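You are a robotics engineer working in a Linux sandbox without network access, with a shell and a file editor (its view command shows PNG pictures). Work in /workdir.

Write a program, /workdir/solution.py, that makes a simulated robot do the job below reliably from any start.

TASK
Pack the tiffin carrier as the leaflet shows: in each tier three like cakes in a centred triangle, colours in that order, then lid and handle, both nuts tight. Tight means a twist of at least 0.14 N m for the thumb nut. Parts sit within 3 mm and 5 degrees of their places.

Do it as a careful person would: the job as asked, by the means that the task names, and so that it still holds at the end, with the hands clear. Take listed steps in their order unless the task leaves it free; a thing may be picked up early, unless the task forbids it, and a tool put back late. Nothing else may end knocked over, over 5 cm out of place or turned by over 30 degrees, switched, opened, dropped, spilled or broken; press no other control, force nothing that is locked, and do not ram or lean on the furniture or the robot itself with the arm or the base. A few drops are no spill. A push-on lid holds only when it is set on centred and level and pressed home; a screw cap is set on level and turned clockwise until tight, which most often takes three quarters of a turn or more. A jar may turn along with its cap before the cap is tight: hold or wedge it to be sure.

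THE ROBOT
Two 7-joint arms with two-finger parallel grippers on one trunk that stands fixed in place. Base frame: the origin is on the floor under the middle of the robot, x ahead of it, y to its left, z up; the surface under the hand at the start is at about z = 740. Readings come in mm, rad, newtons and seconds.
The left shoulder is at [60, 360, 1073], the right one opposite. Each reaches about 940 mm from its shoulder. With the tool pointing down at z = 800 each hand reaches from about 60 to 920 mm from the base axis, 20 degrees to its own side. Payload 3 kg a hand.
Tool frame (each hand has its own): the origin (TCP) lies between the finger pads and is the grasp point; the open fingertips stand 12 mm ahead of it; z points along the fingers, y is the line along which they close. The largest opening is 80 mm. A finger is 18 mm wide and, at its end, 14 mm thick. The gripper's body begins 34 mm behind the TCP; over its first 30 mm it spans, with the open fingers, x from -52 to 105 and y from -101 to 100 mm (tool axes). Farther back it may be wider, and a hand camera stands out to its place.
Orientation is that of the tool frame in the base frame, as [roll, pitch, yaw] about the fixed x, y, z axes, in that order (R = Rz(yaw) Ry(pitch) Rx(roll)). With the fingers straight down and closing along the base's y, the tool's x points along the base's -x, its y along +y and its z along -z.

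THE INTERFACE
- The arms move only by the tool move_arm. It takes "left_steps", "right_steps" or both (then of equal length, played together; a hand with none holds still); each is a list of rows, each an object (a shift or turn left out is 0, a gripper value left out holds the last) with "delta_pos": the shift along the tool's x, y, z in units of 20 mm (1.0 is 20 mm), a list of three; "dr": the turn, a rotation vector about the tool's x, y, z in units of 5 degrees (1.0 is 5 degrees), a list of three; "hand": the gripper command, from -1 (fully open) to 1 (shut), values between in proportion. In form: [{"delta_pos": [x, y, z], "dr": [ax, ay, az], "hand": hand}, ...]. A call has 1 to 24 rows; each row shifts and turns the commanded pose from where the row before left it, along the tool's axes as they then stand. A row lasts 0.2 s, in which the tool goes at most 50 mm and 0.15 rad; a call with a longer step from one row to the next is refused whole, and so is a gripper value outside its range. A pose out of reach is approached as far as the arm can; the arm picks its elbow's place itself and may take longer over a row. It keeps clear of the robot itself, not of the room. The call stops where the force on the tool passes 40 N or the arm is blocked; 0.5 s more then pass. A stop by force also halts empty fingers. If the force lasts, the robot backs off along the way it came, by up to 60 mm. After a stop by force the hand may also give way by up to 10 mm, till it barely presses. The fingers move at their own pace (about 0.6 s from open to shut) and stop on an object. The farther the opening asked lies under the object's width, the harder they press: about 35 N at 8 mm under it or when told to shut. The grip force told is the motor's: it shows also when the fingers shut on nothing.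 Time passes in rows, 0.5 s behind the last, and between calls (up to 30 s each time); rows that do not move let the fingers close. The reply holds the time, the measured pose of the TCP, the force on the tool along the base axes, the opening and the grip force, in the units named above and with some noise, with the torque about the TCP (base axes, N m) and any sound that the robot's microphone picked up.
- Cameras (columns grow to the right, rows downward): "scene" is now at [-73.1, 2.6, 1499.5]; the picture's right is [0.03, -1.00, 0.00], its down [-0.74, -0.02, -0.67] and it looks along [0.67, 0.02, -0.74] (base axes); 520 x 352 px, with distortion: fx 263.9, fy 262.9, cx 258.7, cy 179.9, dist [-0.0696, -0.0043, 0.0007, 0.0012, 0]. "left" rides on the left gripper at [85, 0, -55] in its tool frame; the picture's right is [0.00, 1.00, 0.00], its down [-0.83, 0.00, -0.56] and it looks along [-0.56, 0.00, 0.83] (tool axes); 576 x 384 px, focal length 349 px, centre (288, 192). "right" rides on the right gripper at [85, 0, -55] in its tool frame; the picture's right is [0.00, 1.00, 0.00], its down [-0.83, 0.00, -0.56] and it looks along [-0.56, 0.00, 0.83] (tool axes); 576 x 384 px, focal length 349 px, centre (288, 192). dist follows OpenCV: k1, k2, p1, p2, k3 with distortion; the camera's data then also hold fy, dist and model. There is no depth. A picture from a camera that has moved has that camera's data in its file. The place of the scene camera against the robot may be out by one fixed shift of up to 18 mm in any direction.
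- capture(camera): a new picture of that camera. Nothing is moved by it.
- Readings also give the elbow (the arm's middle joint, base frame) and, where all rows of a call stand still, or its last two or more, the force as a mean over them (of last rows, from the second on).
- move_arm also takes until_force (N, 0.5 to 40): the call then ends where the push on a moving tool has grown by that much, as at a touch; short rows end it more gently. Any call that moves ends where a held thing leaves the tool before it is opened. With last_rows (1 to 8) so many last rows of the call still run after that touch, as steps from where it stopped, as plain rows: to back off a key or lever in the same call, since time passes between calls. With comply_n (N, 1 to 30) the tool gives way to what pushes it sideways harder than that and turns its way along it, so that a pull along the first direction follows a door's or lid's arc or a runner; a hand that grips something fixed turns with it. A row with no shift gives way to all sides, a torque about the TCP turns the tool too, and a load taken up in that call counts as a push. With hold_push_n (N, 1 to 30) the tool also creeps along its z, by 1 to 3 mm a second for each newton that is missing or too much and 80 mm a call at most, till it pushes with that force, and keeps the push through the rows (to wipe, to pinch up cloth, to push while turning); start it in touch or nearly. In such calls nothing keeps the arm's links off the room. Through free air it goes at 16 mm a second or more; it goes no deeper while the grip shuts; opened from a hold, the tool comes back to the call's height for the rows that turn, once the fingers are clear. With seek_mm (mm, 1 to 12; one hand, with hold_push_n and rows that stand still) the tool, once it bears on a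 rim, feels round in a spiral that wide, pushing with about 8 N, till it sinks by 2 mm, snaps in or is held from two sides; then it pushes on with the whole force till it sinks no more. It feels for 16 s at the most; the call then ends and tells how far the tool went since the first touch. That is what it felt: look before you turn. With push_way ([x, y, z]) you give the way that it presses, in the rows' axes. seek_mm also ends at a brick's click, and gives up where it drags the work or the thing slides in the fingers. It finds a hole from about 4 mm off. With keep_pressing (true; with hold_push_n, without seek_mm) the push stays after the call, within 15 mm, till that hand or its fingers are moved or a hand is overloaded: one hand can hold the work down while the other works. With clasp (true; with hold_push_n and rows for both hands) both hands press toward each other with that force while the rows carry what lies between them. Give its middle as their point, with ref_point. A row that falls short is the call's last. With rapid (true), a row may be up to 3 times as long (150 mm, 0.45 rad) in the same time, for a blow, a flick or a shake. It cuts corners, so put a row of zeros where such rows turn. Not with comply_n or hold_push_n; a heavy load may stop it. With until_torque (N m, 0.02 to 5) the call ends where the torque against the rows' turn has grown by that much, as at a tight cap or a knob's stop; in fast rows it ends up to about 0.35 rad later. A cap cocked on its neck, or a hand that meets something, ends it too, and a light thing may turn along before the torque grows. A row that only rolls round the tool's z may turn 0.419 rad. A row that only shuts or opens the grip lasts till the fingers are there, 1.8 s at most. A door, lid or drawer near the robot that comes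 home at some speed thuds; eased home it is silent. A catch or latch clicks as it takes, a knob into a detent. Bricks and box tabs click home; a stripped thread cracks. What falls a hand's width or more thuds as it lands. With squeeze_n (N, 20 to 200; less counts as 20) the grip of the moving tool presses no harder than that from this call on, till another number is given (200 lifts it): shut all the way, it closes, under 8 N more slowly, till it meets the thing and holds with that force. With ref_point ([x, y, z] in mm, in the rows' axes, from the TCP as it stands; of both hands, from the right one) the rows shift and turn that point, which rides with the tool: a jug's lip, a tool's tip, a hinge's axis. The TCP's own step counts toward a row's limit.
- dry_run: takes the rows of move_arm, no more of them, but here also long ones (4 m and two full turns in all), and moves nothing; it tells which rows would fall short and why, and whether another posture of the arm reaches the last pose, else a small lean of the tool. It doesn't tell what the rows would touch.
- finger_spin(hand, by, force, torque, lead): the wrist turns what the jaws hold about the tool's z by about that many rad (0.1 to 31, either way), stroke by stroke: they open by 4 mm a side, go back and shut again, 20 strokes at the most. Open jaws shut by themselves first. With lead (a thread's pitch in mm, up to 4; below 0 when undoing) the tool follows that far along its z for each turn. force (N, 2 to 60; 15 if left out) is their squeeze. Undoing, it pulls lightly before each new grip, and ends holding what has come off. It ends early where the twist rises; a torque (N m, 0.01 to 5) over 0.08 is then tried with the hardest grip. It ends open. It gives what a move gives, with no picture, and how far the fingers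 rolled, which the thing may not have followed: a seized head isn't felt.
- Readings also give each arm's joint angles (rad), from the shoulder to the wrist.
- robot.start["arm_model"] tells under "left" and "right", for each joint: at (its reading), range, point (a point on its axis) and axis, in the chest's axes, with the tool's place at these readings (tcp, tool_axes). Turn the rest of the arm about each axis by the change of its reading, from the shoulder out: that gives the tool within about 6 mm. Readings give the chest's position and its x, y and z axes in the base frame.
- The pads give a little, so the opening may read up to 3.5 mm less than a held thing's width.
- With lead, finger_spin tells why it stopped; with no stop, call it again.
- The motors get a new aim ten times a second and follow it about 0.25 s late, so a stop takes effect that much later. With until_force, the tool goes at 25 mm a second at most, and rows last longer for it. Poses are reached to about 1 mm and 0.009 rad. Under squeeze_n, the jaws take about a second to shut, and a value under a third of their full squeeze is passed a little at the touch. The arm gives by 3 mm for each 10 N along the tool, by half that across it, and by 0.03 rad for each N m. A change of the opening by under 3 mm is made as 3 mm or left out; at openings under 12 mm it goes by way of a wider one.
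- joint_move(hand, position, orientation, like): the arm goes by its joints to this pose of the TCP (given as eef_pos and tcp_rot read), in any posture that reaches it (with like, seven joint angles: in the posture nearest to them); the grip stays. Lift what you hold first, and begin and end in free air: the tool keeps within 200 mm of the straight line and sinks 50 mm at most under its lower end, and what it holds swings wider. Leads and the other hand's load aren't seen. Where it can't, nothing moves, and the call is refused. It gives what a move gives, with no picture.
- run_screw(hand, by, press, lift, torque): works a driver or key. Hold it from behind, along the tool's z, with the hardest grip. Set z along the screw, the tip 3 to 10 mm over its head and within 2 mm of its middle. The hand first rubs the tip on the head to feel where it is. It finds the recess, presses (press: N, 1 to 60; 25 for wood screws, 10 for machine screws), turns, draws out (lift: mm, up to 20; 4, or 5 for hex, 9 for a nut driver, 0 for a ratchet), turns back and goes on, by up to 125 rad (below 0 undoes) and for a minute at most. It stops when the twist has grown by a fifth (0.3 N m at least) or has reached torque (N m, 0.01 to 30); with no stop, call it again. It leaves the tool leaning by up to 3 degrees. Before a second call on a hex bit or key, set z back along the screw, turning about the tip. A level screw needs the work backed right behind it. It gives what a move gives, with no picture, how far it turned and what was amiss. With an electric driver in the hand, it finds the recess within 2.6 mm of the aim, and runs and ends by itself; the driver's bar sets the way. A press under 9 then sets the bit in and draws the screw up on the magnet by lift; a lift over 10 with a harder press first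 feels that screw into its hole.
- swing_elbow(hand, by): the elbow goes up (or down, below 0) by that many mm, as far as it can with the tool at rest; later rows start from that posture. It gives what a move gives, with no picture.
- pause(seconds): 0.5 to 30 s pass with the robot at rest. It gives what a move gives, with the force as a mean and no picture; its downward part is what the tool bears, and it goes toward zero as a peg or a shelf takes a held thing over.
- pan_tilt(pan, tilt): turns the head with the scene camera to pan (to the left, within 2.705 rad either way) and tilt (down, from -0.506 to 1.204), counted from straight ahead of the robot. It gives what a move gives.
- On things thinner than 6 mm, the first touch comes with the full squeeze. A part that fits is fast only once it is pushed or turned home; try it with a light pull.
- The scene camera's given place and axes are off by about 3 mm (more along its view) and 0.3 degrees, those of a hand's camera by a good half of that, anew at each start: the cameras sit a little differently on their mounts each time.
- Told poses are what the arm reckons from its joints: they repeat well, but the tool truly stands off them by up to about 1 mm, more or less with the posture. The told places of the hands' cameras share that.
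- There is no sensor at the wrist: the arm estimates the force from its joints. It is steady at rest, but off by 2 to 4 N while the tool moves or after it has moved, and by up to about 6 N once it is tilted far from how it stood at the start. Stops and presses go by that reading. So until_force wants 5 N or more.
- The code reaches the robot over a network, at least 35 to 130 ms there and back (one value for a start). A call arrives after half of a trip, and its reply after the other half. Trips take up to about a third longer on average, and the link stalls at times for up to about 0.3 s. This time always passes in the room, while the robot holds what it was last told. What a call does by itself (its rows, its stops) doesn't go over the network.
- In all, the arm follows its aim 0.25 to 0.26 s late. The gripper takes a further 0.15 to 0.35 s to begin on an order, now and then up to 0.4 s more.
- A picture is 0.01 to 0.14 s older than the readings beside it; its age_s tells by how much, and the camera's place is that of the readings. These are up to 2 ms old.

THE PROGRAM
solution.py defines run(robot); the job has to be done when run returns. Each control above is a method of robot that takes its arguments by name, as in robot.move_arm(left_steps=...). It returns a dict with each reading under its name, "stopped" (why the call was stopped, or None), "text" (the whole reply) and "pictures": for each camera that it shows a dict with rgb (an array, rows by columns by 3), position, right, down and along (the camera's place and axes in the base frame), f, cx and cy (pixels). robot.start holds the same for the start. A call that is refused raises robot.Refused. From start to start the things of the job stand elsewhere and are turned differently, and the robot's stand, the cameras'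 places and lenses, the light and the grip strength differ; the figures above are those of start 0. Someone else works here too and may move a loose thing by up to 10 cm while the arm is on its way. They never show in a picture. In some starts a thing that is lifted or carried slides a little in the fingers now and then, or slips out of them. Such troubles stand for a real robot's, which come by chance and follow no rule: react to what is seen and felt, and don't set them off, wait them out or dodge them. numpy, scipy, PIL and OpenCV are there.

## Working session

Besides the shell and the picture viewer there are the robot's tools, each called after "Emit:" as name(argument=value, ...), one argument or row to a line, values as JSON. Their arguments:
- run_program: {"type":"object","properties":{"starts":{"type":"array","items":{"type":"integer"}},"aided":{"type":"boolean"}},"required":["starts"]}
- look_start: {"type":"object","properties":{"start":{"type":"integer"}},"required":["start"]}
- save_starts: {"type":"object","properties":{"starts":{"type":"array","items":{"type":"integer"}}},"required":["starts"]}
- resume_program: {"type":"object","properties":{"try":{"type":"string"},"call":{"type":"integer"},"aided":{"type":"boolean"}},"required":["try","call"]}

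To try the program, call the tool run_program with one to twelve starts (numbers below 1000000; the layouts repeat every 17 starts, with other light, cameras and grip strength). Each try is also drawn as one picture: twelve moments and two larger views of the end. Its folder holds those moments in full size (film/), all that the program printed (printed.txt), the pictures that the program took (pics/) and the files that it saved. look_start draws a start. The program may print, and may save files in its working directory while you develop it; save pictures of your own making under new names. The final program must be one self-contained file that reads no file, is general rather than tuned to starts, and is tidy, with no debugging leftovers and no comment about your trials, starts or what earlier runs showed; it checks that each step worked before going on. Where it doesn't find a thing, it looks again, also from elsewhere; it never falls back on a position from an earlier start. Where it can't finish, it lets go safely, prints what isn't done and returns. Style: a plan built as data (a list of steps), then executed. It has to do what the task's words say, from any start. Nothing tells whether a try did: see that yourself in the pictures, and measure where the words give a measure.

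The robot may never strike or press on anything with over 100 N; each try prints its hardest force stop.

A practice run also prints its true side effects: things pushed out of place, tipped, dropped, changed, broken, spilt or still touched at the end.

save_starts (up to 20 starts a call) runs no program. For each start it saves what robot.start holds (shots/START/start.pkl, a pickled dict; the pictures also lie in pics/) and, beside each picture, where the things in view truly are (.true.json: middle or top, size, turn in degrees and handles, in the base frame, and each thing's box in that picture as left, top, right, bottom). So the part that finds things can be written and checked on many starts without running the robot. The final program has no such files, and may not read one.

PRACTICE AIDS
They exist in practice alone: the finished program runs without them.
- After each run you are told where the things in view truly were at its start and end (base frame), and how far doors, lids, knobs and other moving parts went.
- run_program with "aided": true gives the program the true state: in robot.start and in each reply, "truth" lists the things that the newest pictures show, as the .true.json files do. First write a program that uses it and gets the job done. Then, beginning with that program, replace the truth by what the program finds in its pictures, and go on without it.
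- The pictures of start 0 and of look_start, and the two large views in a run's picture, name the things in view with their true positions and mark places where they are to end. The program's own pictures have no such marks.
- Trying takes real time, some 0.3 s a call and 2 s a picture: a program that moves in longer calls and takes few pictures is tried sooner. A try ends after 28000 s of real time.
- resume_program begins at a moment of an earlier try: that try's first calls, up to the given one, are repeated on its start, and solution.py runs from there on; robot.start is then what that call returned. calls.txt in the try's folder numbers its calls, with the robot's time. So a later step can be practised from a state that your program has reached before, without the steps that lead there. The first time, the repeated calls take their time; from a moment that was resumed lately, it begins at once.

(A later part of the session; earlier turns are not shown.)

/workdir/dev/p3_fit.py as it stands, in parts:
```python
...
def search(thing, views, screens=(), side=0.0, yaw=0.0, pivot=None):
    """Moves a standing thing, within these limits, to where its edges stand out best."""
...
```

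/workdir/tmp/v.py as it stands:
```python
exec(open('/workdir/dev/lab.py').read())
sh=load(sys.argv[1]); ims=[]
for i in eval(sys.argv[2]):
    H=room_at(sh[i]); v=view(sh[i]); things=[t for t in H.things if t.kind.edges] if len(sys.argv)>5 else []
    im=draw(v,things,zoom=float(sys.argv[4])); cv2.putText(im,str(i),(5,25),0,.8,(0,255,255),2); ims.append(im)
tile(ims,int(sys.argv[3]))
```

Emit:
run_program(
  starts=[265,246,272,284,139,254,277,212,256,243,281,298],
)

```text
start 265: the program ran to its end; ended at 664 s after 350 calls; force stops 0; side effects: none; picture: runs/078_start265/film.png
truly, at the start (base frame, mm): tiffin frame middle [690.0, 0.0, 830.0], turned -90.0 degrees; tiffin tier middle [732.0, 205.0, 763.0], turned -79.0 degrees; ang ku cake middle [488.0, 74.0, 751.0], turned 17.0 degrees; ang ku cake middle [483.0, -264.0, 755.0], turned 113.0 degrees; ang ku cake middle [711.0, -441.0, 751.0], turned 69.0 degrees; tiffin tier middle [853.0, -197.0, 763.0], turned 11.0 degrees; pandan cup cake middle [508.0, -1.0, 751.0], turned 67.0 degrees; pandan cup cake middle [556.0, -468.0, 751.0], turned 6.0 degrees; pandan cup cake middle [536.0, -358.0, 757.0], turned 92.0 degrees; tiffin tier middle [617.0, 417.0, 763.0], turned 172.0 degrees; apam cake middle [604.0, -130.0, 759.0], turned -117.0 degrees; apam cake middle [585.0, -231.0, 759.0], turned 79.0 degrees; apam cake middle [491.0, -100.0, 753.0], turned 76.0 degrees; tiffin lid middle [537.0, 181.0, 755.0], turned -87.0 degrees; tiffin handle middle [582.0, 7.0, 762.0], turned -81.0 degrees; thumb nut middle [836.0, 373.0, 747.0], turned 163.0 degrees
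truly, at the end (base frame, mm): tiffin frame middle [690.0, 0.0, 830.0], turned -90.0 degrees; tiffin tier middle [732.0, 205.0, 763.0], turned -79.0 degrees; ang ku cake middle [488.0, 74.0, 751.0], turned 17.0 degrees; ang ku cake middle [483.0, -264.0, 755.0], turned 113.0 degrees; ang ku cake middle [711.0, -441.0, 751.0], turned 69.0 degrees; tiffin tier middle [853.0, -197.0, 763.0], turned 11.0 degrees; pandan cup cake middle [508.0, -1.0, 751.0], turned 67.0 degrees; pandan cup cake middle [556.0, -468.0, 751.0], turned 6.0 degrees; pandan cup cake middle [536.0, -358.0, 757.0], turned 92.0 degrees; tiffin tier middle [617.0, 417.0, 763.0], turned 172.0 degrees; apam cake middle [604.0, -130.0, 759.0], turned -117.0 degrees; apam cake middle [585.0, -231.0, 759.0], turned 79.0 degrees; apam cake middle [491.0, -100.0, 753.0], turned 76.0 degrees; tiffin lid middle [537.0, 181.0, 755.0], turned -87.0 degrees; tiffin handle middle [582.0, 7.0, 762.0], turned -81.0 degrees; thumb nut middle [836.0, 373.0, 747.0], turned 163.0 degrees
gauge the hand cameras: the views of the cream tier do not agree
gauge the hand cameras: the views of the cream tier do not agree
gauge the hand cameras: the views of the cream tier do not agree
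gauge the hand cameras: the views of the cream tier do not agree
gauge the hand cameras: the views of the cream tier do not agree
gauge the hand cameras: the views of the cream tier do not agree
gauge the hand cameras: the views of the cream tier do not agree
gauge the hand cameras: the views of the cream tier do not agree
gauge the hand cameras: the views of the cream tier do not agree
gauge the hand cameras: the views of the cream tier do not agree
Not done: gauge the hand cameras, stand the frame within reach, green tier onto the rods, three red cakes, pink tier onto the rods, three green cakes, cream tier onto the rods, three yellow cakes, lid, handle, first thumb nut, second thumb nut

start 246: the program ran to its end; ended at 1864 s after 840 calls; force stops 0; side effects: none; picture: runs/078_start246/film.png
truly, at the start (base frame, mm): tiffin frame middle [649.0, -11.0, 830.0], turned -92.0 degrees; tiffin tier middle [793.0, 213.0, 763.0], turned 140.0 degrees; ang ku cake middle [793.0, 65.0, 751.0], turned 78.0 degrees; ang ku cake middle [548.0, -241.0, 757.0], turned 91.0 degrees; ang ku cake middle [685.0, -365.0, 751.0], turned -42.0 degrees; tiffin tier middle [806.0, -217.0, 763.0], turned 152.0 degrees; pandan cup cake middle [483.0, -166.0, 751.0], turned -155.0 degrees; pandan cup cake middle [466.0, -272.0, 751.0], turned -78.0 degrees; pandan cup cake middle [798.0, -464.0, 751.0], turned 105.0 degrees; tiffin tier middle [568.0, 436.0, 763.0], turned 164.0 degrees; apam cake middle [585.0, -430.0, 759.0], turned -123.0 degrees; apam cake middle [648.0, -166.0, 758.0], turned 143.0 degrees; apam cake middle [477.0, -339.0, 753.0], turned -78.0 degrees; tiffin lid middle [546.0, 211.0, 755.0], turned -102.0 degrees; tiffin handle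 middle [509.0, 8.0, 762.0], turned 102.0 degrees; thumb nut middle [728.0, 354.0, 747.0], turned 43.0 degrees
truly, at the end (base frame, mm): tiffin frame middle [649.0, -11.0, 830.0], turned -93.0 degrees; tiffin tier middle [650.0, -11.0, 771.0], turned 87.0 degrees; tiffin tier middle [649.0, -11.0, 813.0], turned -93.0 degrees; tiffin tier middle [649.0, -12.0, 855.0], turned 87.0 degrees; tiffin lid middle [649.0, -13.0, 889.0], turned -126.0 degrees; tiffin handle middle [648.0, -12.0, 926.0], turned 87.0 degrees; thumb nut middle [654.0, 68.0, 917.0], turned -1.0 degrees; thumb nut middle [645.0, -90.0, 917.0], turned -127.0 degrees
The carrier is packed.

start 272: the program ran to its end; ended at 2068 s after 910 calls; force stops 0; side effects: none; picture: runs/078_start272/film.png
truly, at the start (base frame, mm): tiffin frame middle [643.0, 101.0, 830.0], turned -92.0 degrees; tiffin tier middle [695.0, 310.0, 763.0], turned -78.0 degrees; ang ku cake middle [422.0, 40.0, 751.0], turned -162.0 degrees; ang ku cake middle [785.0, -260.0, 751.0], turned -114.0 degrees; ang ku cake middle [414.0, -215.0, 751.0], turned -58.0 degrees; tiffin tier middle [718.0, -113.0, 763.0], turned -94.0 degrees; pandan cup cake middle [573.0, -229.0, 757.0], turned -112.0 degrees; pandan cup cake middle [417.0, -132.0, 751.0], turned 4.0 degrees; pandan cup cake middle [685.0, -339.0, 751.0], turned 87.0 degrees; tiffin tier middle [828.0, 552.0, 763.0], turned -171.0 degrees; apam cake middle [416.0, 145.0, 753.0], turned 149.0 degrees; apam cake middle [717.0, -273.0, 753.0], turned 84.0 degrees; apam cake middle [537.0, -60.0, 759.0], turned -111.0 degrees; tiffin lid middle [493.0, 315.0, 755.0], turned -117.0 degrees; tiffin handle middle [503.0, 95.0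, 762.0], turned -110.0 degrees; thumb nut middle [859.0, 350.0, 747.0], turned 42.0 degrees
truly, at the end (base frame, mm): tiffin frame middle [643.0, 101.0, 830.0], turned -93.0 degrees; tiffin tier middle [642.0, 100.0, 771.0], turned -93.0 degrees; tiffin tier middle [643.0, 101.0, 813.0], turned -94.0 degrees; tiffin tier middle [643.0, 101.0, 855.0], turned 87.0 degrees; tiffin lid middle [642.0, 101.0, 889.0], turned -130.0 degrees; tiffin handle middle [643.0, 101.0, 926.0], turned -93.0 degrees; thumb nut middle [647.0, 180.0, 917.0], turned -8.0 degrees; thumb nut middle [639.0, 22.0, 917.0], turned 125.0 degrees
green tier onto the rods: the right arm did not arrive
cream tier onto the rods: the left arm stopped short: stopped in row 4 (left hand): the held thing left the tool; the commanded pose is now the measured one
The carrier is packed.

start 284: the program ran to its end; ended at 2079 s after 948 calls; force stops 0; side effects: none; picture: runs/078_start284/film.png
truly, at the start (base frame, mm): tiffin frame middle [752.0, 35.0, 830.0], turned -162.0 degrees; tiffin tier middle [792.0, 254.0, 763.0], turned -85.0 degrees; ang ku cake middle [658.0, -476.0, 751.0], turned -21.0 degrees; ang ku cake middle [534.0, -199.0, 751.0], turned -67.0 degrees; ang ku cake middle [699.0, -309.0, 755.0], turned -39.0 degrees; tiffin tier middle [783.0, -165.0, 763.0], turned -84.0 degrees; pandan cup cake middle [822.0, -359.0, 751.0], turned -72.0 degrees; pandan cup cake middle [530.0, -294.0, 751.0], turned -82.0 degrees; pandan cup cake middle [736.0, -428.0, 751.0], turned -30.0 degrees; tiffin tier middle [750.0, 513.0, 763.0], turned -104.0 degrees; apam cake middle [494.0, -97.0, 753.0], turned 147.0 degrees; apam cake middle [596.0,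 -357.0, 759.0], turned -159.0 degrees; apam cake middle [675.0, -387.0, 759.0], turned 5.0 degrees; tiffin lid middle [610.0, 297.0, 755.0], turned -88.0 degrees; tiffin handle middle [591.0, 118.0, 762.0], turned -73.0 degrees; thumb nut middle [524.0, 404.0, 747.0], turned -82.0 degrees
truly, at the end (base frame, mm): tiffin frame middle [647.0, 99.0, 830.0], turned -144.0 degrees; tiffin tier middle [647.0, 99.0, 771.0], turned 36.0 degrees; tiffin tier middle [647.0, 98.0, 813.0], turned -144.0 degrees; tiffin tier middle [647.0, 99.0, 855.0], turned 36.0 degrees; tiffin lid middle [647.0, 99.0, 889.0], turned -92.0 degrees; tiffin handle middle [647.0, 101.0, 926.0], turned -144.0 degrees; thumb nut middle [710.0, 145.0, 917.0], turned -175.0 degrees; thumb nut middle [583.0, 52.0, 917.0], turned 28.0 degrees
green tier onto the rods: the left arm stopped short: stopped in row 4 (left hand): the held thing left the tool; the commanded pose is now the measured one
The carrier is packed.

start 139: the program ran to its end; ended at 2522 s after 1322 calls; force stops 0; side effects: none; picture: runs/078_start139/film.png
truly, at the start (base frame, mm): tiffin frame middle [761.0, 91.0, 830.0], turned -88.0 degrees; tiffin tier middle [811.0, 325.0, 763.0], turned 4.0 degrees; ang ku cake middle [525.0, -186.0, 751.0], turned -134.0 degrees; ang ku cake middle [540.0, -92.0, 754.0], turned 90.0 degrees; ang ku cake middle [609.0, -64.0, 757.0], turned 110.0 degrees; tiffin tier middle [850.0, -154.0, 763.0], turned -7.0 degrees; pandan cup cake middle [809.0, -271.0, 751.0], turned 151.0 degrees; pandan cup cake middle [872.0, 21.0, 751.0], turned -144.0 degrees; pandan cup cake middle [603.0, -175.0, 757.0], turned -107.0 degrees; tiffin tier middle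 [788.0, 557.0, 763.0], turned -101.0 degrees; apam cake middle [601.0, -343.0, 759.0], turned 25.0 degrees; apam cake middle [547.0, 71.0, 753.0], turned -128.0 degrees; apam cake middle [757.0, -377.0, 753.0], turned -94.0 degrees; tiffin lid middle [600.0, 304.0, 755.0], turned -79.0 degrees; tiffin handle middle [616.0, 95.0, 762.0], turned -89.0 degrees; thumb nut middle [898.0, 168.0, 747.0], turned 61.0 degrees
truly, at the end (base frame, mm): tiffin frame middle [622.0, 97.0, 830.0], turned -95.0 degrees; tiffin tier middle [622.0, 97.0, 771.0], turned -96.0 degrees; tiffin tier middle [622.0, 97.0, 813.0], turned -96.0 degrees; tiffin tier middle [622.0, 97.0, 855.0], turned -95.0 degrees; tiffin lid middle [623.0, 97.0, 889.0], turned -64.0 degrees; tiffin handle middle [622.0, 98.0, 926.0], turned -95.0 degrees; thumb nut middle [629.0, 175.0, 917.0], turned -116.0 degrees; thumb nut middle [614.0, 18.0, 923.0], turned -95.0 degrees
second thumb nut: the thumb nut is not seen on its rod
second thumb nut: the carrier is not where it was
second thumb nut: the carrier is not where it was
second thumb nut: the carrier is not where it was
second thumb nut: the carrier is not where it was
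second thumb nut: the carrier is not where it was
second thumb nut: the carrier is not where it was
second thumb nut: the carrier is not where it was
second thumb nut: the carrier is not where it was
second thumb nut: the carrier is not where it was
Not done: second thumb nut

start 254: the program ran to its end; ended at 1972 s after 897 calls; force stops 0; side effects: none; picture: runs/078_start254/film.png
truly, at the start (base frame, mm): tiffin frame middle [602.0, 39.0, 830.0], turned -86.0 degrees; tiffin tier middle [655.0, 278.0, 763.0], turned -113.0 degrees; ang ku cake middle [737.0, -30.0, 751.0], turned -54.0 degrees; ang ku cake middle [518.0, -226.0, 757.0], turned 19.0 degrees; ang ku cake middle [544.0, -499.0, 751.0], turned -48.0 degrees; tiffin tier middle [685.0, -176.0, 763.0], turned 104.0 degrees; pandan cup cake middle [537.0, -290.0, 757.0], turned 164.0 degrees; pandan cup cake middle [612.0, -407.0, 751.0], turned 73.0 degrees; pandan cup cake middle [474.0, -79.0, 757.0], turned 119.0 degrees; tiffin tier middle [435.0, 445.0, 763.0], turned 15.0 degrees; apam cake middle [398.0, -397.0, 757.0], turned 41.0 degrees; apam cake middle [376.0, -63.0, 753.0], turned -58.0 degrees; apam cake middle [656.0, -333.0, 753.0], turned 41.0 degrees; tiffin lid middle [474.0, 246.0, 755.0], turned -88.0 degrees; tiffin handle middle [445.0, 67.0, 762.0], turned 49.0 degrees; thumb nut middle [813.0, 286.0, 747.0], turned -99.0 degrees
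truly, at the end (base frame, mm): tiffin frame middle [581.0, 39.0, 830.0], turned -88.0 degrees; tiffin tier middle [581.0, 38.0, 771.0], turned -88.0 degrees; tiffin tier middle [582.0, 38.0, 813.0], turned 92.0 degrees; tiffin tier middle [581.0, 39.0, 855.0], turned -88.0 degrees; tiffin lid middle [582.0, 39.0, 889.0], turned -108.0 degrees; tiffin handle middle [581.0, 39.0, 926.0], turned 92.0 degrees; thumb nut middle [584.0, -40.0, 917.0], turned -153.0 degrees; thumb nut middle [579.0, 118.0, 917.0], turned 41.0 degrees
lid: the left arm stopped short: stopped in row 4 (left hand): the held thing left the tool; the commanded pose is now the measured one
handle: the left arm stopped short: stopped in row 7 (left hand): the held thing left the tool; the commanded pose is now the measured one
The carrier is packed.

start 277: the program ran to its end; ended at 2376 s after 1127 calls; force stops 0; side effects: none; picture: runs/078_start277/film.png
truly, at the start (base frame, mm): tiffin frame middle [653.0, 120.0, 830.0], turned 180.0 degrees; tiffin tier middle [726.0, 321.0, 763.0], turned -86.0 degrees; ang ku cake middle [667.0, -325.0, 751.0], turned 134.0 degrees; ang ku cake middle [448.0, 138.0, 751.0], turned -92.0 degrees; ang ku cake middle [447.0, 30.0, 751.0], turned -4.0 degrees; tiffin tier middle [829.0, -245.0, 763.0], turned -66.0 degrees; pandan cup cake middle [530.0, -311.0, 757.0], turned 79.0 degrees; pandan cup cake middle [466.0, -322.0, 757.0], turned 115.0 degrees; pandan cup cake middle [554.0, -185.0, 757.0], turned 33.0 degrees; tiffin tier middle [606.0, 537.0, 763.0], turned -172.0 degrees; apam cake middle [648.0, -403.0, 753.0], turned 129.0 degrees; apam cake middle [410.0, -140.0, 753.0], turned -100.0 degrees;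 apam cake middle [571.0, -26.0, 759.0], turned -141.0 degrees; tiffin lid middle [534.0, 345.0, 755.0], turned -70.0 degrees; tiffin handle middle [517.0, 118.0, 762.0], turned -91.0 degrees; thumb nut middle [766.0, 497.0, 747.0], turned -115.0 degrees
truly, at the end (base frame, mm): tiffin frame middle [613.0, 121.0, 830.0], turned -177.0 degrees; tiffin tier middle [614.0, 120.0, 771.0], turned 3.0 degrees; tiffin tier middle [614.0, 120.0, 813.0], turned -177.0 degrees; tiffin tier middle [614.0, 120.0, 855.0], turned -178.0 degrees; tiffin lid middle [614.0, 121.0, 889.0], turned -98.0 degrees; tiffin handle middle [613.0, 120.0, 926.0], turned 3.0 degrees; thumb nut middle [692.0, 124.0, 917.0], turned -80.0 degrees; thumb nut middle [534.0, 117.0, 917.0], turned -123.0 degrees
gauge the hand cameras: the views of the cream tier do not agree
gauge the hand cameras: the views of the cream tier do not agree
gauge the hand cameras: the views of the cream tier do not agree
gauge the hand cameras: the views of the cream tier do not agree
second thumb nut: the right arm stopped short: stopped in row 4 (right hand): the held thing left the tool; the commanded pose is now the measured one
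second thumb nut: the right arm stopped short: stopped in row 4 (right hand): the held thing left the tool; the commanded pose is now the measured one
second thumb nut: the left arm stopped short: stopped in row 5 (left hand): the held thing left the tool; the commanded pose is now the measured one
The carrier is packed.

start 212: the program ran to its end; ended at 1758 s after 786 calls; force stops 0; side effects: none; picture: runs/078_start212/film.png
truly, at the start (base frame, mm): tiffin frame middle [649.0, -11.0, 830.0], turned -92.0 degrees; tiffin tier middle [793.0, 213.0, 763.0], turned 140.0 degrees; ang ku cake middle [793.0, 65.0, 751.0], turned 78.0 degrees; ang ku cake middle [548.0, -241.0, 757.0], turned 91.0 degrees; ang ku cake middle [685.0, -365.0, 751.0], turned -42.0 degrees; tiffin tier middle [806.0, -217.0, 763.0], turned 152.0 degrees; pandan cup cake middle [483.0, -166.0, 751.0], turned -155.0 degrees; pandan cup cake middle [466.0, -272.0, 751.0], turned -78.0 degrees; pandan cup cake middle [798.0, -464.0, 751.0], turned 105.0 degrees; tiffin tier middle [568.0, 436.0, 763.0], turned 164.0 degrees; apam cake middle [585.0, -430.0, 759.0], turned -123.0 degrees; apam cake middle [648.0, -166.0, 758.0], turned 143.0 degrees; apam cake middle [477.0, -339.0, 753.0], turned -78.0 degrees; tiffin lid middle [546.0, 211.0, 755.0], turned -102.0 degrees; tiffin handle middle [509.0, 8.0, 762.0], turned 102.0 degrees; thumb nut middle [728.0, 354.0, 747.0], turned 43.0 degrees
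truly, at the end (base frame, mm): tiffin frame middle [649.0, -10.0, 830.0], turned -93.0 degrees; tiffin tier middle [649.0, -10.0, 771.0], turned 87.0 degrees; tiffin tier middle [649.0, -10.0, 813.0], turned -93.0 degrees; tiffin tier middle [650.0, -11.0, 855.0], turned 88.0 degrees; tiffin lid middle [650.0, -11.0, 889.0], turned -125.0 degrees; tiffin handle middle [650.0, -9.0, 926.0], turned 88.0 degrees; thumb nut middle [653.0, 69.0, 917.0], turned 0.0 degrees; thumb nut middle [645.0, -89.0, 917.0], turned -147.0 degrees
The carrier is packed.

start 256: the program ran to its end; ended at 1738 s after 781 calls; force stops 0; side effects: none; picture: runs/078_start256/film.png
truly, at the start (base frame, mm): tiffin frame middle [671.0, 48.0, 830.0], turned -77.0 degrees; tiffin tier middle [686.0, 250.0, 763.0], turned 178.0 degrees; ang ku cake middle [559.0, -221.0, 757.0], turned -50.0 degrees; ang ku cake middle [836.0, -362.0, 751.0], turned -113.0 degrees; ang ku cake middle [713.0, -333.0, 751.0], turned -42.0 degrees; tiffin tier middle [726.0, -187.0, 763.0], turned 30.0 degrees; pandan cup cake middle [485.0, -227.0, 757.0], turned -2.0 degrees; pandan cup cake middle [798.0, -46.0, 751.0], turned -70.0 degrees; pandan cup cake middle [467.0, -339.0, 757.0], turned 141.0 degrees; tiffin tier middle [739.0, 509.0, 763.0], turned -29.0 degrees; apam cake middle [462.0, 119.0, 753.0], turned 110.0 degrees; apam cake middle [512.0, -457.0, 753.0], turned 128.0 degrees; apam cake middle [719.0, -426.0, 753.0], turned -77.0 degrees; tiffin lid middle [502.0, 284.0, 755.0], turned -81.0 degrees; tiffin handle middle [528.0, 42.0, 762.0], turned -82.0 degrees; thumb nut middle [735.0, 348.0, 747.0], turned 106.0 degrees
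truly, at the end (base frame, mm): tiffin frame middle [629.0, 89.0, 830.0], turned -78.0 degrees; tiffin tier middle [629.0, 88.0, 771.0], turned 102.0 degrees; tiffin tier middle [630.0, 89.0, 813.0], turned 102.0 degrees; tiffin tier middle [629.0, 89.0, 855.0], turned -78.0 degrees; tiffin lid middle [630.0, 90.0, 889.0], turned -99.0 degrees; tiffin handle middle [630.0, 90.0, 926.0], turned -78.0 degrees; thumb nut middle [613.0, 167.0, 917.0], turned 77.0 degrees; thumb nut middle [645.0, 12.0, 917.0], turned 61.0 degrees
The carrier is packed.

start 243: the program ran to its end; ended at 1829 s after 851 calls; force stops 0; side effects: none; picture: runs/078_start243/film.png
truly, at the start (base frame, mm): tiffin frame middle [653.0, 120.0, 830.0], turned 180.0 degrees; tiffin tier middle [726.0, 321.0, 763.0], turned -86.0 degrees; ang ku cake middle [667.0, -325.0, 751.0], turned 134.0 degrees; ang ku cake middle [448.0, 138.0, 751.0], turned -92.0 degrees; ang ku cake middle [447.0, 30.0, 751.0], turned -4.0 degrees; tiffin tier middle [829.0, -245.0, 763.0], turned -66.0 degrees; pandan cup cake middle [530.0, -311.0, 757.0], turned 79.0 degrees; pandan cup cake middle [466.0, -322.0, 757.0], turned 115.0 degrees; pandan cup cake middle [554.0, -185.0, 757.0], turned 33.0 degrees; tiffin tier middle [606.0, 537.0, 763.0], turned -172.0 degrees; apam cake middle [648.0, -403.0, 753.0], turned 129.0 degrees; apam cake middle [410.0, -140.0, 753.0], turned -100.0 degrees; apam cake middle [571.0, -26.0, 759.0], turned -141.0 degrees; tiffin lid middle [534.0, 345.0, 755.0], turned -70.0 degrees; tiffin handle middle [517.0, 118.0, 762.0], turned -91.0 degrees; thumb nut middle [766.0, 497.0, 747.0], turned -115.0 degrees
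truly, at the end (base frame, mm): tiffin frame middle [652.0, 121.0, 830.0], turned 179.0 degrees; tiffin tier middle [651.0, 121.0, 771.0], turned 179.0 degrees; tiffin tier middle [651.0, 120.0, 813.0], turned -1.0 degrees; tiffin tier middle [651.0, 121.0, 855.0], turned 179.0 degrees; tiffin lid middle [651.0, 121.0, 889.0], turned -91.0 degrees; tiffin handle middle [651.0, 121.0, 926.0], turned 179.0 degrees; thumb nut middle [573.0, 122.0, 917.0], turned 128.0 degrees; thumb nut middle [731.0, 119.0, 917.0], turned 63.0 degrees
first thumb nut: the left arm stopped short: stopped in row 7 (left hand): the held thing left the tool; the commanded pose is now the measured one
The carrier is packed.

start 281: the program ran to its end; ended at 2182 s after 992 calls; force stops 0; side effects: none; picture: runs/078_start281/film.png
truly, at the start (base frame, mm): tiffin frame middle [673.0, 144.0, 830.0], turned -88.0 degrees; tiffin tier middle [769.0, 387.0, 763.0], turned -73.0 degrees; ang ku cake middle [817.0, 166.0, 751.0], turned 42.0 degrees; ang ku cake middle [472.0, -8.0, 751.0], turned 99.0 degrees; ang ku cake middle [669.0, -240.0, 751.0], turned -160.0 degrees; tiffin tier middle [790.0, -78.0, 763.0], turned -169.0 degrees; pandan cup cake middle [482.0, 216.0, 751.0], turned -25.0 degrees; pandan cup cake middle [495.0, 80.0, 751.0], turned -129.0 degrees; pandan cup cake middle [483.0, -231.0, 751.0], turned 157.0 degrees; tiffin tier middle [661.0, 607.0, 763.0], turned 99.0 degrees; apam cake middle [590.0, -289.0, 759.0], turned -54.0 degrees; apam cake middle [518.0, -292.0, 759.0], turned -109.0 degrees; apam cake middle [730.0, -220.0, 753.0], turned -81.0 degrees; tiffin lid middle [573.0, 365.0, 755.0], turned -86.0 degrees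; tiffin handle middle [559.0, 165.0, 762.0], turned -96.0 degrees; thumb nut middle [876.0, 101.0, 747.0], turned 21.0 degrees
truly, at the end (base frame, mm): tiffin frame middle [599.0, 146.0, 830.0], turned -88.0 degrees; tiffin tier middle [599.0, 146.0, 771.0], turned -89.0 degrees; tiffin tier middle [599.0, 146.0, 813.0], turned 91.0 degrees; tiffin tier middle [599.0, 146.0, 855.0], turned 91.0 degrees; tiffin lid middle [599.0, 146.0, 889.0], turned -114.0 degrees; tiffin handle middle [599.0, 146.0, 926.0], turned -88.0 degrees; thumb nut middle [601.0, 67.0, 917.0], turned -14.0 degrees; thumb nut middle [597.0, 225.0, 917.0], turned -69.0 degrees
lid: the left arm stopped short: stopped in row 4 (left hand): the held thing left the tool; the commanded pose is now the measured one
The carrier is packed.

start 298: the program ran to its end; ended at 2149 s after 956 calls; force stops 0; side effects: none; picture: runs/078_start298/film.png
truly, at the start (base frame, mm): tiffin frame middle [673.0, 144.0, 830.0], turned -88.0 degrees; tiffin tier middle [769.0, 387.0, 763.0], turned -73.0 degrees; ang ku cake middle [817.0, 166.0, 751.0], turned 42.0 degrees; ang ku cake middle [472.0, -9.0, 751.0], turned 99.0 degrees; ang ku cake middle [669.0, -240.0, 751.0], turned -160.0 degrees; tiffin tier middle [790.0, -78.0, 763.0], turned -169.0 degrees; pandan cup cake middle [482.0, 216.0, 751.0], turned -25.0 degrees; pandan cup cake middle [495.0, 80.0, 751.0], turned -129.0 degrees; pandan cup cake middle [483.0, -231.0, 751.0], turned 157.0 degrees; tiffin tier middle [662.0, 607.0, 763.0], turned 99.0 degrees; apam cake middle [590.0, -289.0, 759.0], turned -54.0 degrees; apam cake middle [518.0, -292.0, 759.0], turned -109.0 degrees; apam cake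 middle [729.0, -221.0, 753.0], turned -81.0 degrees; tiffin lid middle [573.0, 365.0, 755.0], turned -86.0 degrees; tiffin handle middle [559.0, 165.0, 762.0], turned -96.0 degrees; thumb nut middle [876.0, 101.0, 747.0], turned 21.0 degrees
truly, at the end (base frame, mm): tiffin frame middle [615.0, 119.0, 830.0], turned -51.0 degrees; tiffin tier middle [616.0, 119.0, 771.0], turned -50.0 degrees; tiffin tier middle [615.0, 119.0, 813.0], turned 129.0 degrees; tiffin tier middle [616.0, 118.0, 855.0], turned 129.0 degrees; tiffin lid middle [615.0, 118.0, 889.0], turned -116.0 degrees; tiffin handle middle [615.0, 118.0, 926.0], turned 129.0 degrees; thumb nut middle [565.0, 181.0, 917.0], turned -68.0 degrees; thumb nut middle [665.0, 58.0, 917.0], turned -75.0 degrees
The carrier is packed.
```

```bash
cd /workdir; cat dev/rec.py; grep -n "TROUBLE" runs/078_start139/notes.txt | head -3; n=$(grep -n "TROUBLE" runs/078_start139/notes.txt | head -1 | cut -d: -f1); sed -n "$((n-32)),$((n+8))p" runs/078_start139/notes.txt | cut -c1-330
```

```text
# ---- dev recording
import pickle
np.set_printoptions(suppress=True, precision=2, linewidth=170)
SHOTS = []
TAG = ['']
ROOM = []
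def _look(self):
    r = self.robot.capture(camera=self.side)
    r['state'] = {k: v for k, v in self.readings.items() if k.startswith(('left_', 'right_', 'time'))}
    r['mount'], r['balance'] = self.mount.copy(), self.balance
    r['things'] = [(t.kind.name, t.pose.copy(), t in ROOM[0].packed, t is self.load) for t in ROOM[0].things] if ROOM else []
    SHOTS.append((TAG[0], self.side, r))
    return View(r['pictures'][self.side], self.pose, self.gap, self.mount, self.balance)
Arm.look = _look
def save(): pickle.dump(SHOTS, open('shots.pkl', 'wb'))
def say(arm, tag=''):
    p = arm.pose
    print(arm.side[0], tag, place_of(p), 'h %.2f tilt %.2f' % (heading_of(p), tilt_of(p)), 'F', arm.reading('contact_force'), 'M', arm.reading('moment'), 'gap', arm.gap, 'grip', arm.reading('grip_force'), 't', arm.readings['time'], str(arm.readings['stopped'] or '')[:150])
def truth(robot, name=''):
    return [t for t in robot.capture(camera='scene')['truth'] if name in t['name']]
def show_truth(robot, name=''):
    for t in truth(robot, name): print('   ', {k: v for k, v in t.items() if k not in ('box', 'size')})
NOTES = []
def note(*a): NOTES.append(' '.join(map(str, a)))
def _fmt(x, arm):
    if isinstance(x, Thing):
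        h = inverse(arm.pose) @ x.pose
        return '%s %s yaw %.1f %s tilt %.1f sup %.2f/%d' % (x.kind.name, x.place, yaw_of(x.pose), 'in hand %s' % place_of(h) if norm(place_of(h)) < 120 else '', tilt_of(x.pose), x.support, x.seen)
    return '%.2f' % x if isinstance(x, float) else str(x)
def LOG(tag, arm, *items):
    note('[%d]' % (len(SHOTS) - 1), '%.0fs' % arm.readings['time'], arm.side[0], tag, 'gap %.1f grip %.1f Fz %.1f' % (arm.gap, arm.reading('grip_force'), arm.reading('contact_force')[2]), '\n        '.join(_fmt(x, arm) for x in items))
CALLS = []
_call = Arm.call
def _logged(self, control, **a):
    r = _call(self, control, **a)
    rows = a.get(self.side + '_steps', [])
    CALLS.append('[%d] %.1f %s %s n%d %s %s -> %s h %.1f t %.1f F %s M %s gap %.1f grip %.1f %s' % (len(SHOTS) - 1, r['time'], self.side[0], control, len(rows), [round(40 - 40 * x['hand'], 1) for x in rows if 'hand' in x] or '', {k: v for k, v in a.items() if 'steps' not in k} or '', self.place, heading_of(self.pose), tilt_of(self.pose), self.reading('contact_force'), self.reading('moment'), self.gap, self.reading('grip_force'), (r['stopped'] or '')[:110] + ''.join(' <%s: %s>' % (k, str(v)[:150]) for k, v in r.items() if not k.startswith(('left_', 'right_', 'time', 'chest', 'head', 'stopped', 'text', 'pictures', 'truth')))))
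    return r
Arm.call = _logged
def save():
    pickle.dump(SHOTS, open('shots.pkl', 'wb')); open('notes.txt', 'w').write('\n'.join(NOTES) + '\n'); open('log.txt', 'w').write('\n'.join(CALLS) + '\n')
499:TROUBLE 2033.0 the thumb nut is not seen on its rod
503:TROUBLE 2080.1 the carrier is not where it was
507:TROUBLE 2129.0 the carrier is not where it was
        None
[170] 1928s l stroke gap 41.0 grip 0.1 Fz -0.7 1.99
        None
[170] 1945s l stroke gap 40.0 grip 0.0 Fz -0.5 0.02
        the twist at the wrist rose to the torque asked for
[170] 1959s l stroke gap 40.0 grip 0.1 Fz -0.6 0.04
        the twist at the wrist rose to the torque asked for
[172] 1972s l nut gap 40.0 grip 0.0 Fz -0.5 thumb nut [710.24 142.3  909.99] yaw -125.9 in hand [-0.26  2.3  60.4 ] tilt 0.3 sup 0.94/143
        handle [662.66  80.62 903.81] yaw -126.6 in hand [-41.01 -64.07  66.82] tilt 0.4 sup 0.97/321
[174] 1987s l carrier gap 40.0 grip 0.0 Fz 0.1 frame [660.1   80.44 740.13] yaw -127.4  tilt 0.2 sup 0.89/145
        lid [661.65  79.91 874.64] yaw -126.2  tilt 0.2 sup 0.93/253
        handle [661.29  80.97 904.33] yaw -126.5  tilt 0.0 sup 0.95/435
[176] 2000s r under gap 44.2 grip 0.0 Fz -1.6 thumb nut [ 745.51 -314.61  740.  ] yaw -0.0 in hand [ 1.22 -0.03 65.5 ] tilt 0.0 sup 1.00/228
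        thumb nut [ 745.35 -314.43  740.27] yaw -0.0 in hand [ 1.18  0.2  65.23] tilt 0.0 sup 1.00/76
[176] 2006s r taken gap 25.3 grip 42.4 Fz 0.0 thumb nut [ 745.36 -314.54  740.  ] yaw -0.0 in hand [ 0.04  0.32 15.1 ] tilt 0.0 sup 1.00/228
        3.56
[177] 2013s r sight gap 25.3 grip 43.5 Fz -2.7 thumb nut [611.68  17.2  938.2 ] yaw 2.7 in hand [ 0.04  0.32 15.1 ] tilt 0.3 sup 1.00/228
        thumb nut [611.37  16.64 938.8 ] yaw 2.7 in hand [ 0.68  0.22 14.5 ] tilt 0.3 sup 0.98/64
        thumb nut [614.25  20.35 936.02] yaw 2.7 in hand [-4.03  0.22 17.26] tilt 2.5 sup 0.98/63
[177] 2013s l carrier gap 40.0 grip 0.1 Fz -0.6 frame [660.27  80.25 740.14] yaw -127.5  tilt 0.2 sup 0.81/141
        lid [661.51  79.8  874.95] yaw -126.2  tilt 0.2 sup 0.93/81
        handle [661.15  80.51 904.3 ] yaw -126.5  tilt 0.0 sup 0.93/85
[177] 2016s r aligned gap 25.3 grip 43.0 Fz -0.7 [-0.08 -0.08  0.74  0.14 -0.22 -0.17]
[178] 2018s r sight gap 25.3 grip 43.1 Fz -0.7 thumb nut [612.47  17.55 919.2 ] yaw 2.1 in hand [ 0.68  0.22 14.5 ] tilt 0.3 sup 1.00/228
        thumb nut [612.1   17.53 919.53] yaw 2.1 in hand [ 0.92  0.5  14.18] tilt 0.4 sup 0.97/63
        thumb nut [614.61  20.69 917.11] yaw 2.1 in hand [-3.14  0.49 16.57] tilt 1.9 sup 0.97/63
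[178] 2018s r engaged gap 25.3 grip 43.1 Fz -0.7 True
        thumb nut [612.1   17.53 919.53] yaw 2.1 in hand [ 0.92  0.5  14.18] tilt 0.4 sup 1.00/228
[178] 2020s r twisted gap 25.0 grip 42.8 Fz 6.3 thumb nut [613.41  18.5  916.72] yaw 42.1 in hand [ 0.92  0.5  14.18] tilt 0.3 sup 1.00/228
[178] 2020s r seated gap 25.0 grip 42.8 Fz 6.3 [ 77.33  -0.11 176.66]
[180] 2033s r nut gap 44.2 grip 0.0 Fz -1.8 thumb nut [613.6   18.96 916.35] yaw -127.5 in hand [-1.24 -1.38 60.64] tilt 0.3 sup 1.00/152
        handle [662.52  84.57 903.95] yaw -125.9 in hand [-46.38 -69.68  72.85] tilt 0.2 sup 0.23/77
TROUBLE 2033.0 the thumb nut is not seen on its rod
[192] 2080s l carrier gap 80.0 grip 0.2 Fz -0.6 frame [653.6   72.03 740.14] yaw -127.3  tilt 0.2 sup 0.39/13
        lid [655.93  72.45 874.89] yaw -126.2  tilt 0.2 sup 0.04/12
        handle [655.04  73.74 905.32] yaw -125.9  tilt 0.1 sup 0.17/62
TROUBLE 2080.1 the carrier is not where it was
[204] 2129s l carrier gap 80.0 grip 0.0 Fz 2.1 frame [653.3   79.19 740.14] yaw -125.7  tilt 0.2 sup 0.62/8
        lid [652.86  76.1  874.93] yaw -126.2  tilt 0.2 sup 0.04/12
        handle [651.12  78.02 905.86] yaw -125.5  tilt 0.2 sup 0.19/69
TROUBLE 2129.0 the carrier is not where it was
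```

```bash
cd /workdir && grep -n "^\[17[789]\]\|^\[180\]" runs/078_start139/log.txt | cut -c1-330; grep -h -A1 "twisted" runs/07[18]*/notes.txt runs/06[78]*/notes.txt | grep twisted | wc -l; python3 tmp/v.py 078_start139 "[177,178,179,180,189,190]" 3 1
```

```text
850:[177] 2014.6 r move_arm n3   -> [613.3  18.2 941.5] h 52.2 t 0.4 F [-0.8  2.  -0.1] M [-0.04 -0.02  0.09] gap 25.3 grip 43.4  <right joints allow a turn about the tool's z of: [2.443, -3.84]>
851:[177] 2015.6 r move_arm n2   -> [612.8  18.1 940.9] h 52.2 t 0.3 F [-1.3  2.2 -0.7] M [-0.18 -0.17 -0.1 ] gap 25.3 grip 43.0  <right joints allow a turn about the tool's z of: [2.443, -3.84]>
852:[177] 2017.6 r move_arm n9  {'until_force': 6} -> [613.1  18.  933.7] h 51.7 t 0.3 F [-2.4  2.4 -0.7] M [-0.21 -0.3  -0.07] gap 25.3 grip 43.1 stopped in row 7 (right hand): the force on the tool changed by as much as was asked; the commanded pose now l <right joints allow a turn about the tool's z of: [2.443, -3.84]>
853:[178] 2020.5 r move_arm n11  {'hold_push_n': 6} -> [613.8  19.4 930.9] h -268.3 t 0.3 F [-0.1  4.2  6.3] M [ 0.11 -0.1  -0.02] gap 25.0 grip 42.8  <right joints allow a turn about the tool's z of: [3.142, -3.142]>
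854:[178] 2022.7 r move_arm n2 [33.0]  -> [613.8  19.4 930.9] h -268.3 t 0.2 F [-2.4  0.9 -0.5] M [ 0.2  -0.29  0.1 ] gap 33.0 grip 0.0  <right joints allow a turn about the tool's z of: [3.142, -3.142]>
855:[178] 2024.3 r move_arm n5   -> [612.3  17.9 971.9] h -268.3 t 0.2 F [-2.   1.9 -0.9] M [ 0.11 -0.17 -0.35] gap 33.0 grip 0.0  <right joints allow a turn about the tool's z of: [2.967, -3.142]>
856:[178] 2025.6 r move_arm n2 [44.0]  -> [612.3  18.  971.8] h -268.3 t 0.5 F [-2.1  2.  -0.9] M [-0.04 -0.27 -0.1 ] gap 44.2 grip 0.1  <right joints allow a turn about the tool's z of: [2.967, -3.142]>
857:[178] 2029.0 r move_arm n14   -> [612.4  18.1 977.3] h -4.6 t 0.4 F [-2.6  1.6 -1.3] M [-0.11 -0.23 -0.13] gap 44.2 grip 0.1  <right joints allow a turn about the tool's z of: [1.396, -4.887]>
858:[179] 2033.0 r move_arm n17   -> [612.6  17.6 977. ] h -250.1 t 0.3 F [-2.4  1.6 -1.8] M [-0.12 -0.33 -0.13] gap 44.2 grip 0.0  <right joints allow a turn about the tool's z of: [3.316, -2.793]>
859:[180] 2037.0 r move_arm n16   -> [ 448.  -520.9 1109. ] h -0.1 t 0.2 F [-2.1  2.2 -0.7] M [-0.02 -0.16 -0.09] gap 44.2 grip 0.1  <right joints allow a turn about the tool's z of: [3.491, -3.316]>
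860:[180] 2038.3 l move_arm n2 [80.0]  -> [ 448.7  519.1 1110.6] h 0.2 t 0.4 F [-0.4 -4.  -1.6] M [ 0.37 -0.1   0.05] gap 80.0 grip 0.1  <left joints allow a turn about the tool's z of: [4.189, -2.618]>
861:[180] 2039.7 l move_arm n4   -> [ 469.4  449.7 1105. ] h 0.2 t 17.9 F [ 1.4 -1.6 -0.9] M [0.2  0.18 0.05] gap 80.0 grip 0.0  <left joints allow a turn about the tool's z of: [3.491, -2.269]>
26
```

View /workdir/tmp/s.png

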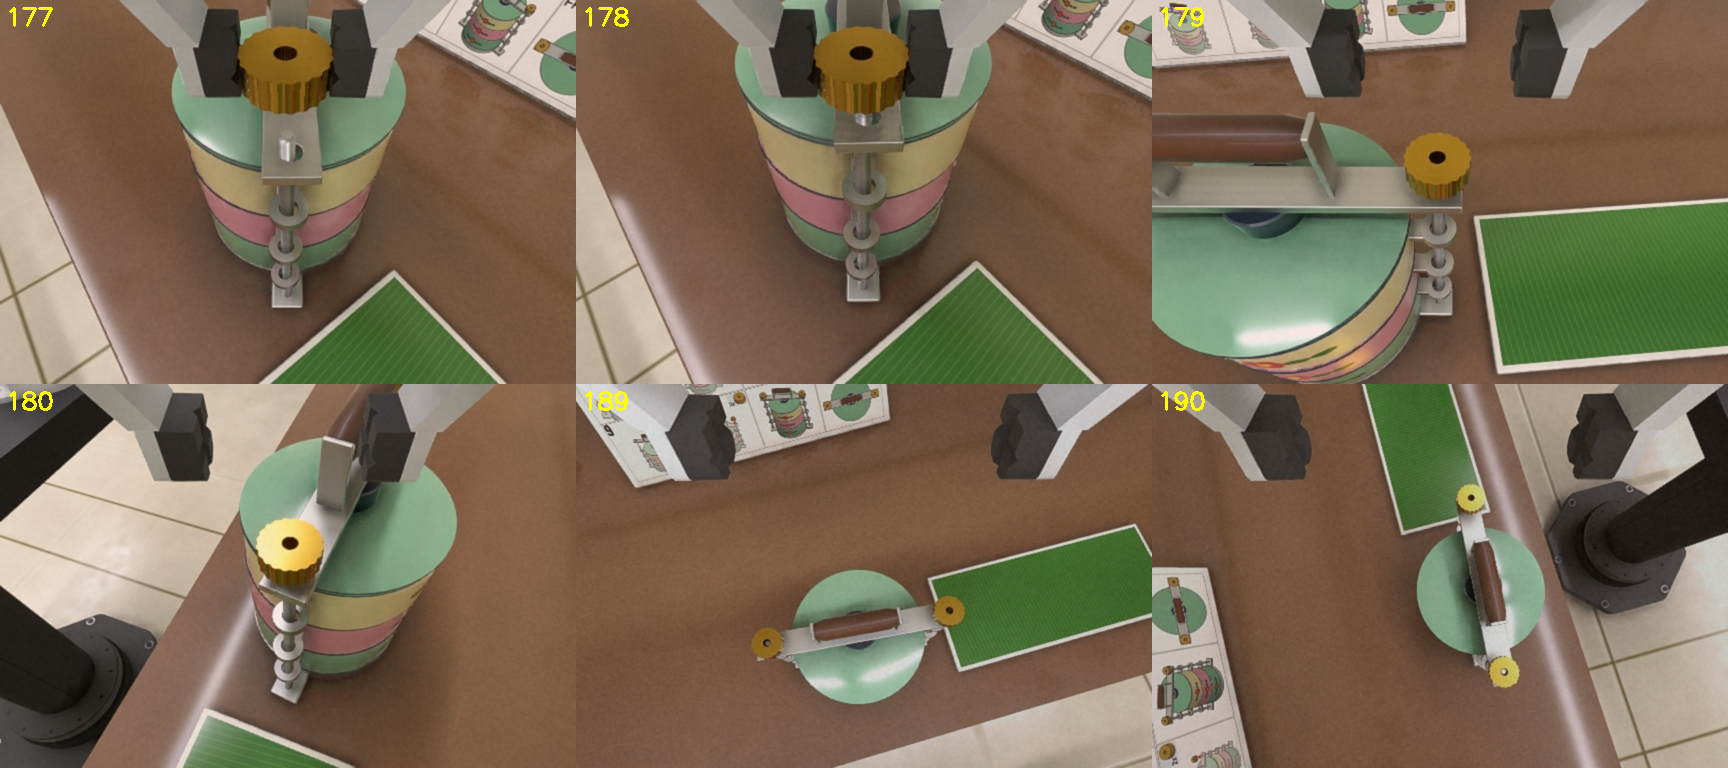

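```bash
cd /workdir && cat > tmp/t125.py <<'E'
import glob,re
for f in sorted(glob.glob('/workdir/runs/0[5-9]*/notes.txt')):
    L=re.split(r'\n(?=\[|TROUBLE)',open(f).read())
    for i,l in enumerate(L):
        if ' twisted ' in l:
            y=lambda s,k:float(re.search(k+r' \[[^\]]*\] yaw (\S+)',s).group(1))
            z=lambda s:float(re.search(r'thumb nut \[([^\]]*)\]',s).group(1).split()[2])
            d=(y(l,'thumb nut')-y(L[i-1],'thumb nut')+180)%360-180
            before=[x for x in L[:i] if ' carrier ' in x.split('\n')[0]][-1]
            nxt=L[i+1].split()[3]
            after=[x for x in L[i:] if ' nut gap' in x.split('\n')[0]]
            print(f.split('/')[-2],l.split()[0],l.split()[2],'twist %+.0f'%d,'z %.1f->%.1f'%(z(L[i-1]),z(l)),nxt,'carrier %+.1f'%(y(after[0],'handle')-y(before,'handle')) if after else '', re.findall(r'sup (\S+)',after[0]) if after else '', 'nut z %.1f'%z(after[0]) if after else '')
E
python3 tmp/t125.py
```

```text
052_start26 [184] l twist -40 z 919.5->916.9 seated carrier -0.2 ['1.00/152', '0.94/314'] nut z 916.6
052_start46 [184] l twist -40 z 920.4->917.9 seated carrier +0.0 ['0.95/145', '0.89/200'] nut z 917.3
055_start23 [139] l twist -40 z 917.9->915.7 seated carrier +0.6 ['0.95/145', '0.84/280'] nut z 915.2
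055_start34 [127] l twist +40 z 920.1->920.2 sight carrier +0.4 ['1.00/152', '0.96/321'] nut z 915.8
055_start34 [129] l twist +40 z 919.9->919.8 sight carrier +0.4 ['1.00/152', '0.96/321'] nut z 915.8
055_start34 [131] l twist +40 z 919.9->919.9 sight carrier +0.3 ['1.00/152', '0.96/321'] nut z 915.8
055_start34 [133] l twist +40 z 920.0->918.6 sight carrier +0.3 ['1.00/152', '0.96/321'] nut z 915.8
055_start39 [138] l twist -40 z 918.8->915.5 seated carrier +1.1 ['0.80/122', '0.91/206'] nut z 915.6
055_start58 [150] r twist +40 z 918.0->914.9 seated carrier +1.4 ['0.93/142', '0.90/302'] nut z 915.4
055_start58 [160] l twist -40 z 917.9->915.4 seated carrier +0.0 ['0.91/138', '0.94/205'] nut z 915.4
059_start31 [144] l twist +39 z 918.9->916.3 seated carrier +27.6 ['1.00/152', '0.96/195'] nut z 915.8
059_start32 [162] l twist +40 z 919.2->916.2 seated carrier +20.2 ['1.00/152', '0.98/190'] nut z 916.0
059_start33 [134] r twist -40 z 920.4->920.3 sight carrier -0.5 ['0.99/151', '0.92/201'] nut z 916.0
059_start33 [136] r twist -40 z 920.6->920.5 sight carrier -0.5 ['0.99/151', '0.92/201'] nut z 916.0
059_start33 [138] r twist -40 z 920.4->920.3 sight carrier -1.1 ['0.99/151', '0.92/201'] nut z 916.0
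059_start33 [140] r twist -40 z 920.1->920.0 sight carrier -0.8 ['0.99/151', '0.92/201'] nut z 916.0
059_start33 [142] r twist -40 z 920.4->920.4 sight carrier -0.6 ['0.99/151', '0.92/201'] nut z 916.0
059_start33 [144] r twist -40 z 920.3->920.2 sight carrier -0.5 ['0.99/151', '0.92/201'] nut z 916.0
059_start33 [163] l twist +39 z 918.7->915.7 seated carrier -0.1 ['0.99/151', '0.92/201'] nut z 916.0
059_start33 [173] l twist +40 z 920.1->919.7 sight carrier +17.5 ['1.00/152', '0.98/194'] nut z 916.0
059_start33 [175] l twist +40 z 920.1->920.1 sight carrier +17.5 ['1.00/152', '0.98/194'] nut z 916.0
059_start33 [177] l twist +40 z 920.3->919.9 sight carrier +17.3 ['1.00/152', '0.98/194'] nut z 916.0
059_start33 [179] l twist +40 z 920.3->920.1 sight carrier +17.3 ['1.00/152', '0.98/194'] nut z 916.0
059_start33 [181] l twist +40 z 920.3->920.0 sight carrier +17.3 ['1.00/152', '0.98/194'] nut z 916.0
059_start33 [183] l twist +39 z 920.4->916.0 seated carrier +17.2 ['1.00/152', '0.98/194'] nut z 916.0
064_start104 [175] l twist +40 z 920.4->916.1 seated carrier +11.3 ['1.00/152', '0.93/195'] nut z 916.0
064_start106 [165] l twist +40 z 919.2->915.7 seated carrier +0.3 ['0.86/130', '0.96/213'] nut z 915.7
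064_start109 [167] r twist +40 z 918.7->915.6 seated carrier +0.6 ['0.91/138', '0.92/210'] nut z 916.1
064_start110 [142] l twist +40 z 919.4->916.9 seated carrier -0.2 ['1.00/152', '0.94/313'] nut z 916.2
067_start113 [155] l twist +40 z 920.7->920.7 sight carrier +0.9 ['1.00/152', '0.81/272'] nut z 915.5
067_start118 [149] l twist +40 z 921.0->920.6 sight carrier +16.3 ['1.00/152', '0.96/191'] nut z 916.5
067_start118 [151] l twist +40 z 921.4->920.4 sight carrier +16.3 ['1.00/152', '0.96/191'] nut z 916.5
067_start118 [153] l twist +39 z 920.8->917.0 seated carrier +16.1 ['1.00/152', '0.96/191'] nut z 916.5
067_start121 [157] l twist +40 z 920.5->920.6 sight carrier +6.5 ['1.00/152', '0.97/209'] nut z 916.1
067_start121 [159] l twist +40 z 920.0->920.0 sight carrier +6.2 ['1.00/152', '0.97/209'] nut z 916.1
067_start121 [161] l twist +39 z 919.0->915.9 seated carrier +6.1 ['1.00/152', '0.97/209'] nut z 916.1
067_start122 [161] l twist +40 z 919.1->917.1 seated carrier -0.1 ['0.91/139', '0.97/324'] nut z 915.9
068_start124 [152] l twist +40 z 919.9->919.7 sight carrier +1.9 ['0.97/147', '0.81/270'] nut z 916.0
068_start124 [154] l twist +40 z 919.9->919.7 sight carrier +1.9 ['0.97/147', '0.81/270'] nut z 916.0
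068_start124 [156] l twist +40 z 918.4->914.0 seated carrier +1.9 ['0.97/147', '0.81/270'] nut z 916.0
068_start125 [158] l twist -40 z 920.1->916.0 seated carrier -0.4 ['0.94/143', '0.76/256'] nut z 915.8
068_start126 [169] l twist -40 z 918.9->915.5 seated carrier +0.1 ['0.93/142', '0.86/287'] nut z 916.0
068_start129 [143] r twist -40 z 919.2->916.4 seated carrier -0.5 ['0.99/151', '0.95/317'] nut z 916.5
068_start131 [149] r twist +40 z 919.4->916.3 seated carrier +21.5 ['0.83/126', '0.92/160'] nut z 916.6
068_start132 [138] l twist -40 z 919.5->916.2 seated carrier -0.5 ['0.99/151', '0.95/317'] nut z 916.3
071_start136 [135] l twist +40 z 918.4->916.1 seated carrier +0.5 ['0.99/151', '0.96/319'] nut z 915.9
071_start137 [148] r twist -40 z 920.1->916.5 seated carrier -0.1 ['0.99/150', '0.90/202'] nut z 916.2
071_start138 [157] l twist +40 z 919.5->918.6 sight carrier +21.3 ['1.00/152', '0.94/186'] nut z 915.5
071_start138 [159] l twist +40 z 918.6->915.3 seated carrier +20.9 ['1.00/152', '0.94/186'] nut z 915.5
071_start141 [173] l twist -40 z 919.0->915.5 seated carrier -0.1 ['0.88/134', '0.83/278'] nut z 916.1
071_start141 [202] l twist -40 z 920.5->920.5 sight carrier +0.1 ['0.95/145', '0.90/198'] nut z 915.9
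071_start147 [161] r twist -40 z 919.3->915.7 seated carrier +0.9 ['1.00/152', '0.71/238'] nut z 915.8
078_start139 [178] r twist +40 z 919.5->916.7 seated carrier +0.6 ['1.00/152', '0.23/77'] nut z 916.4
078_start212 [144] r twist -40 z 919.3->916.3 seated carrier +0.0 ['1.00/152', '0.82/274'] nut z 916.0
078_start284 [181] r twist +39 z 918.9->916.7 seated carrier +20.0 ['0.88/133', '0.92/193'] nut z 916.5
```

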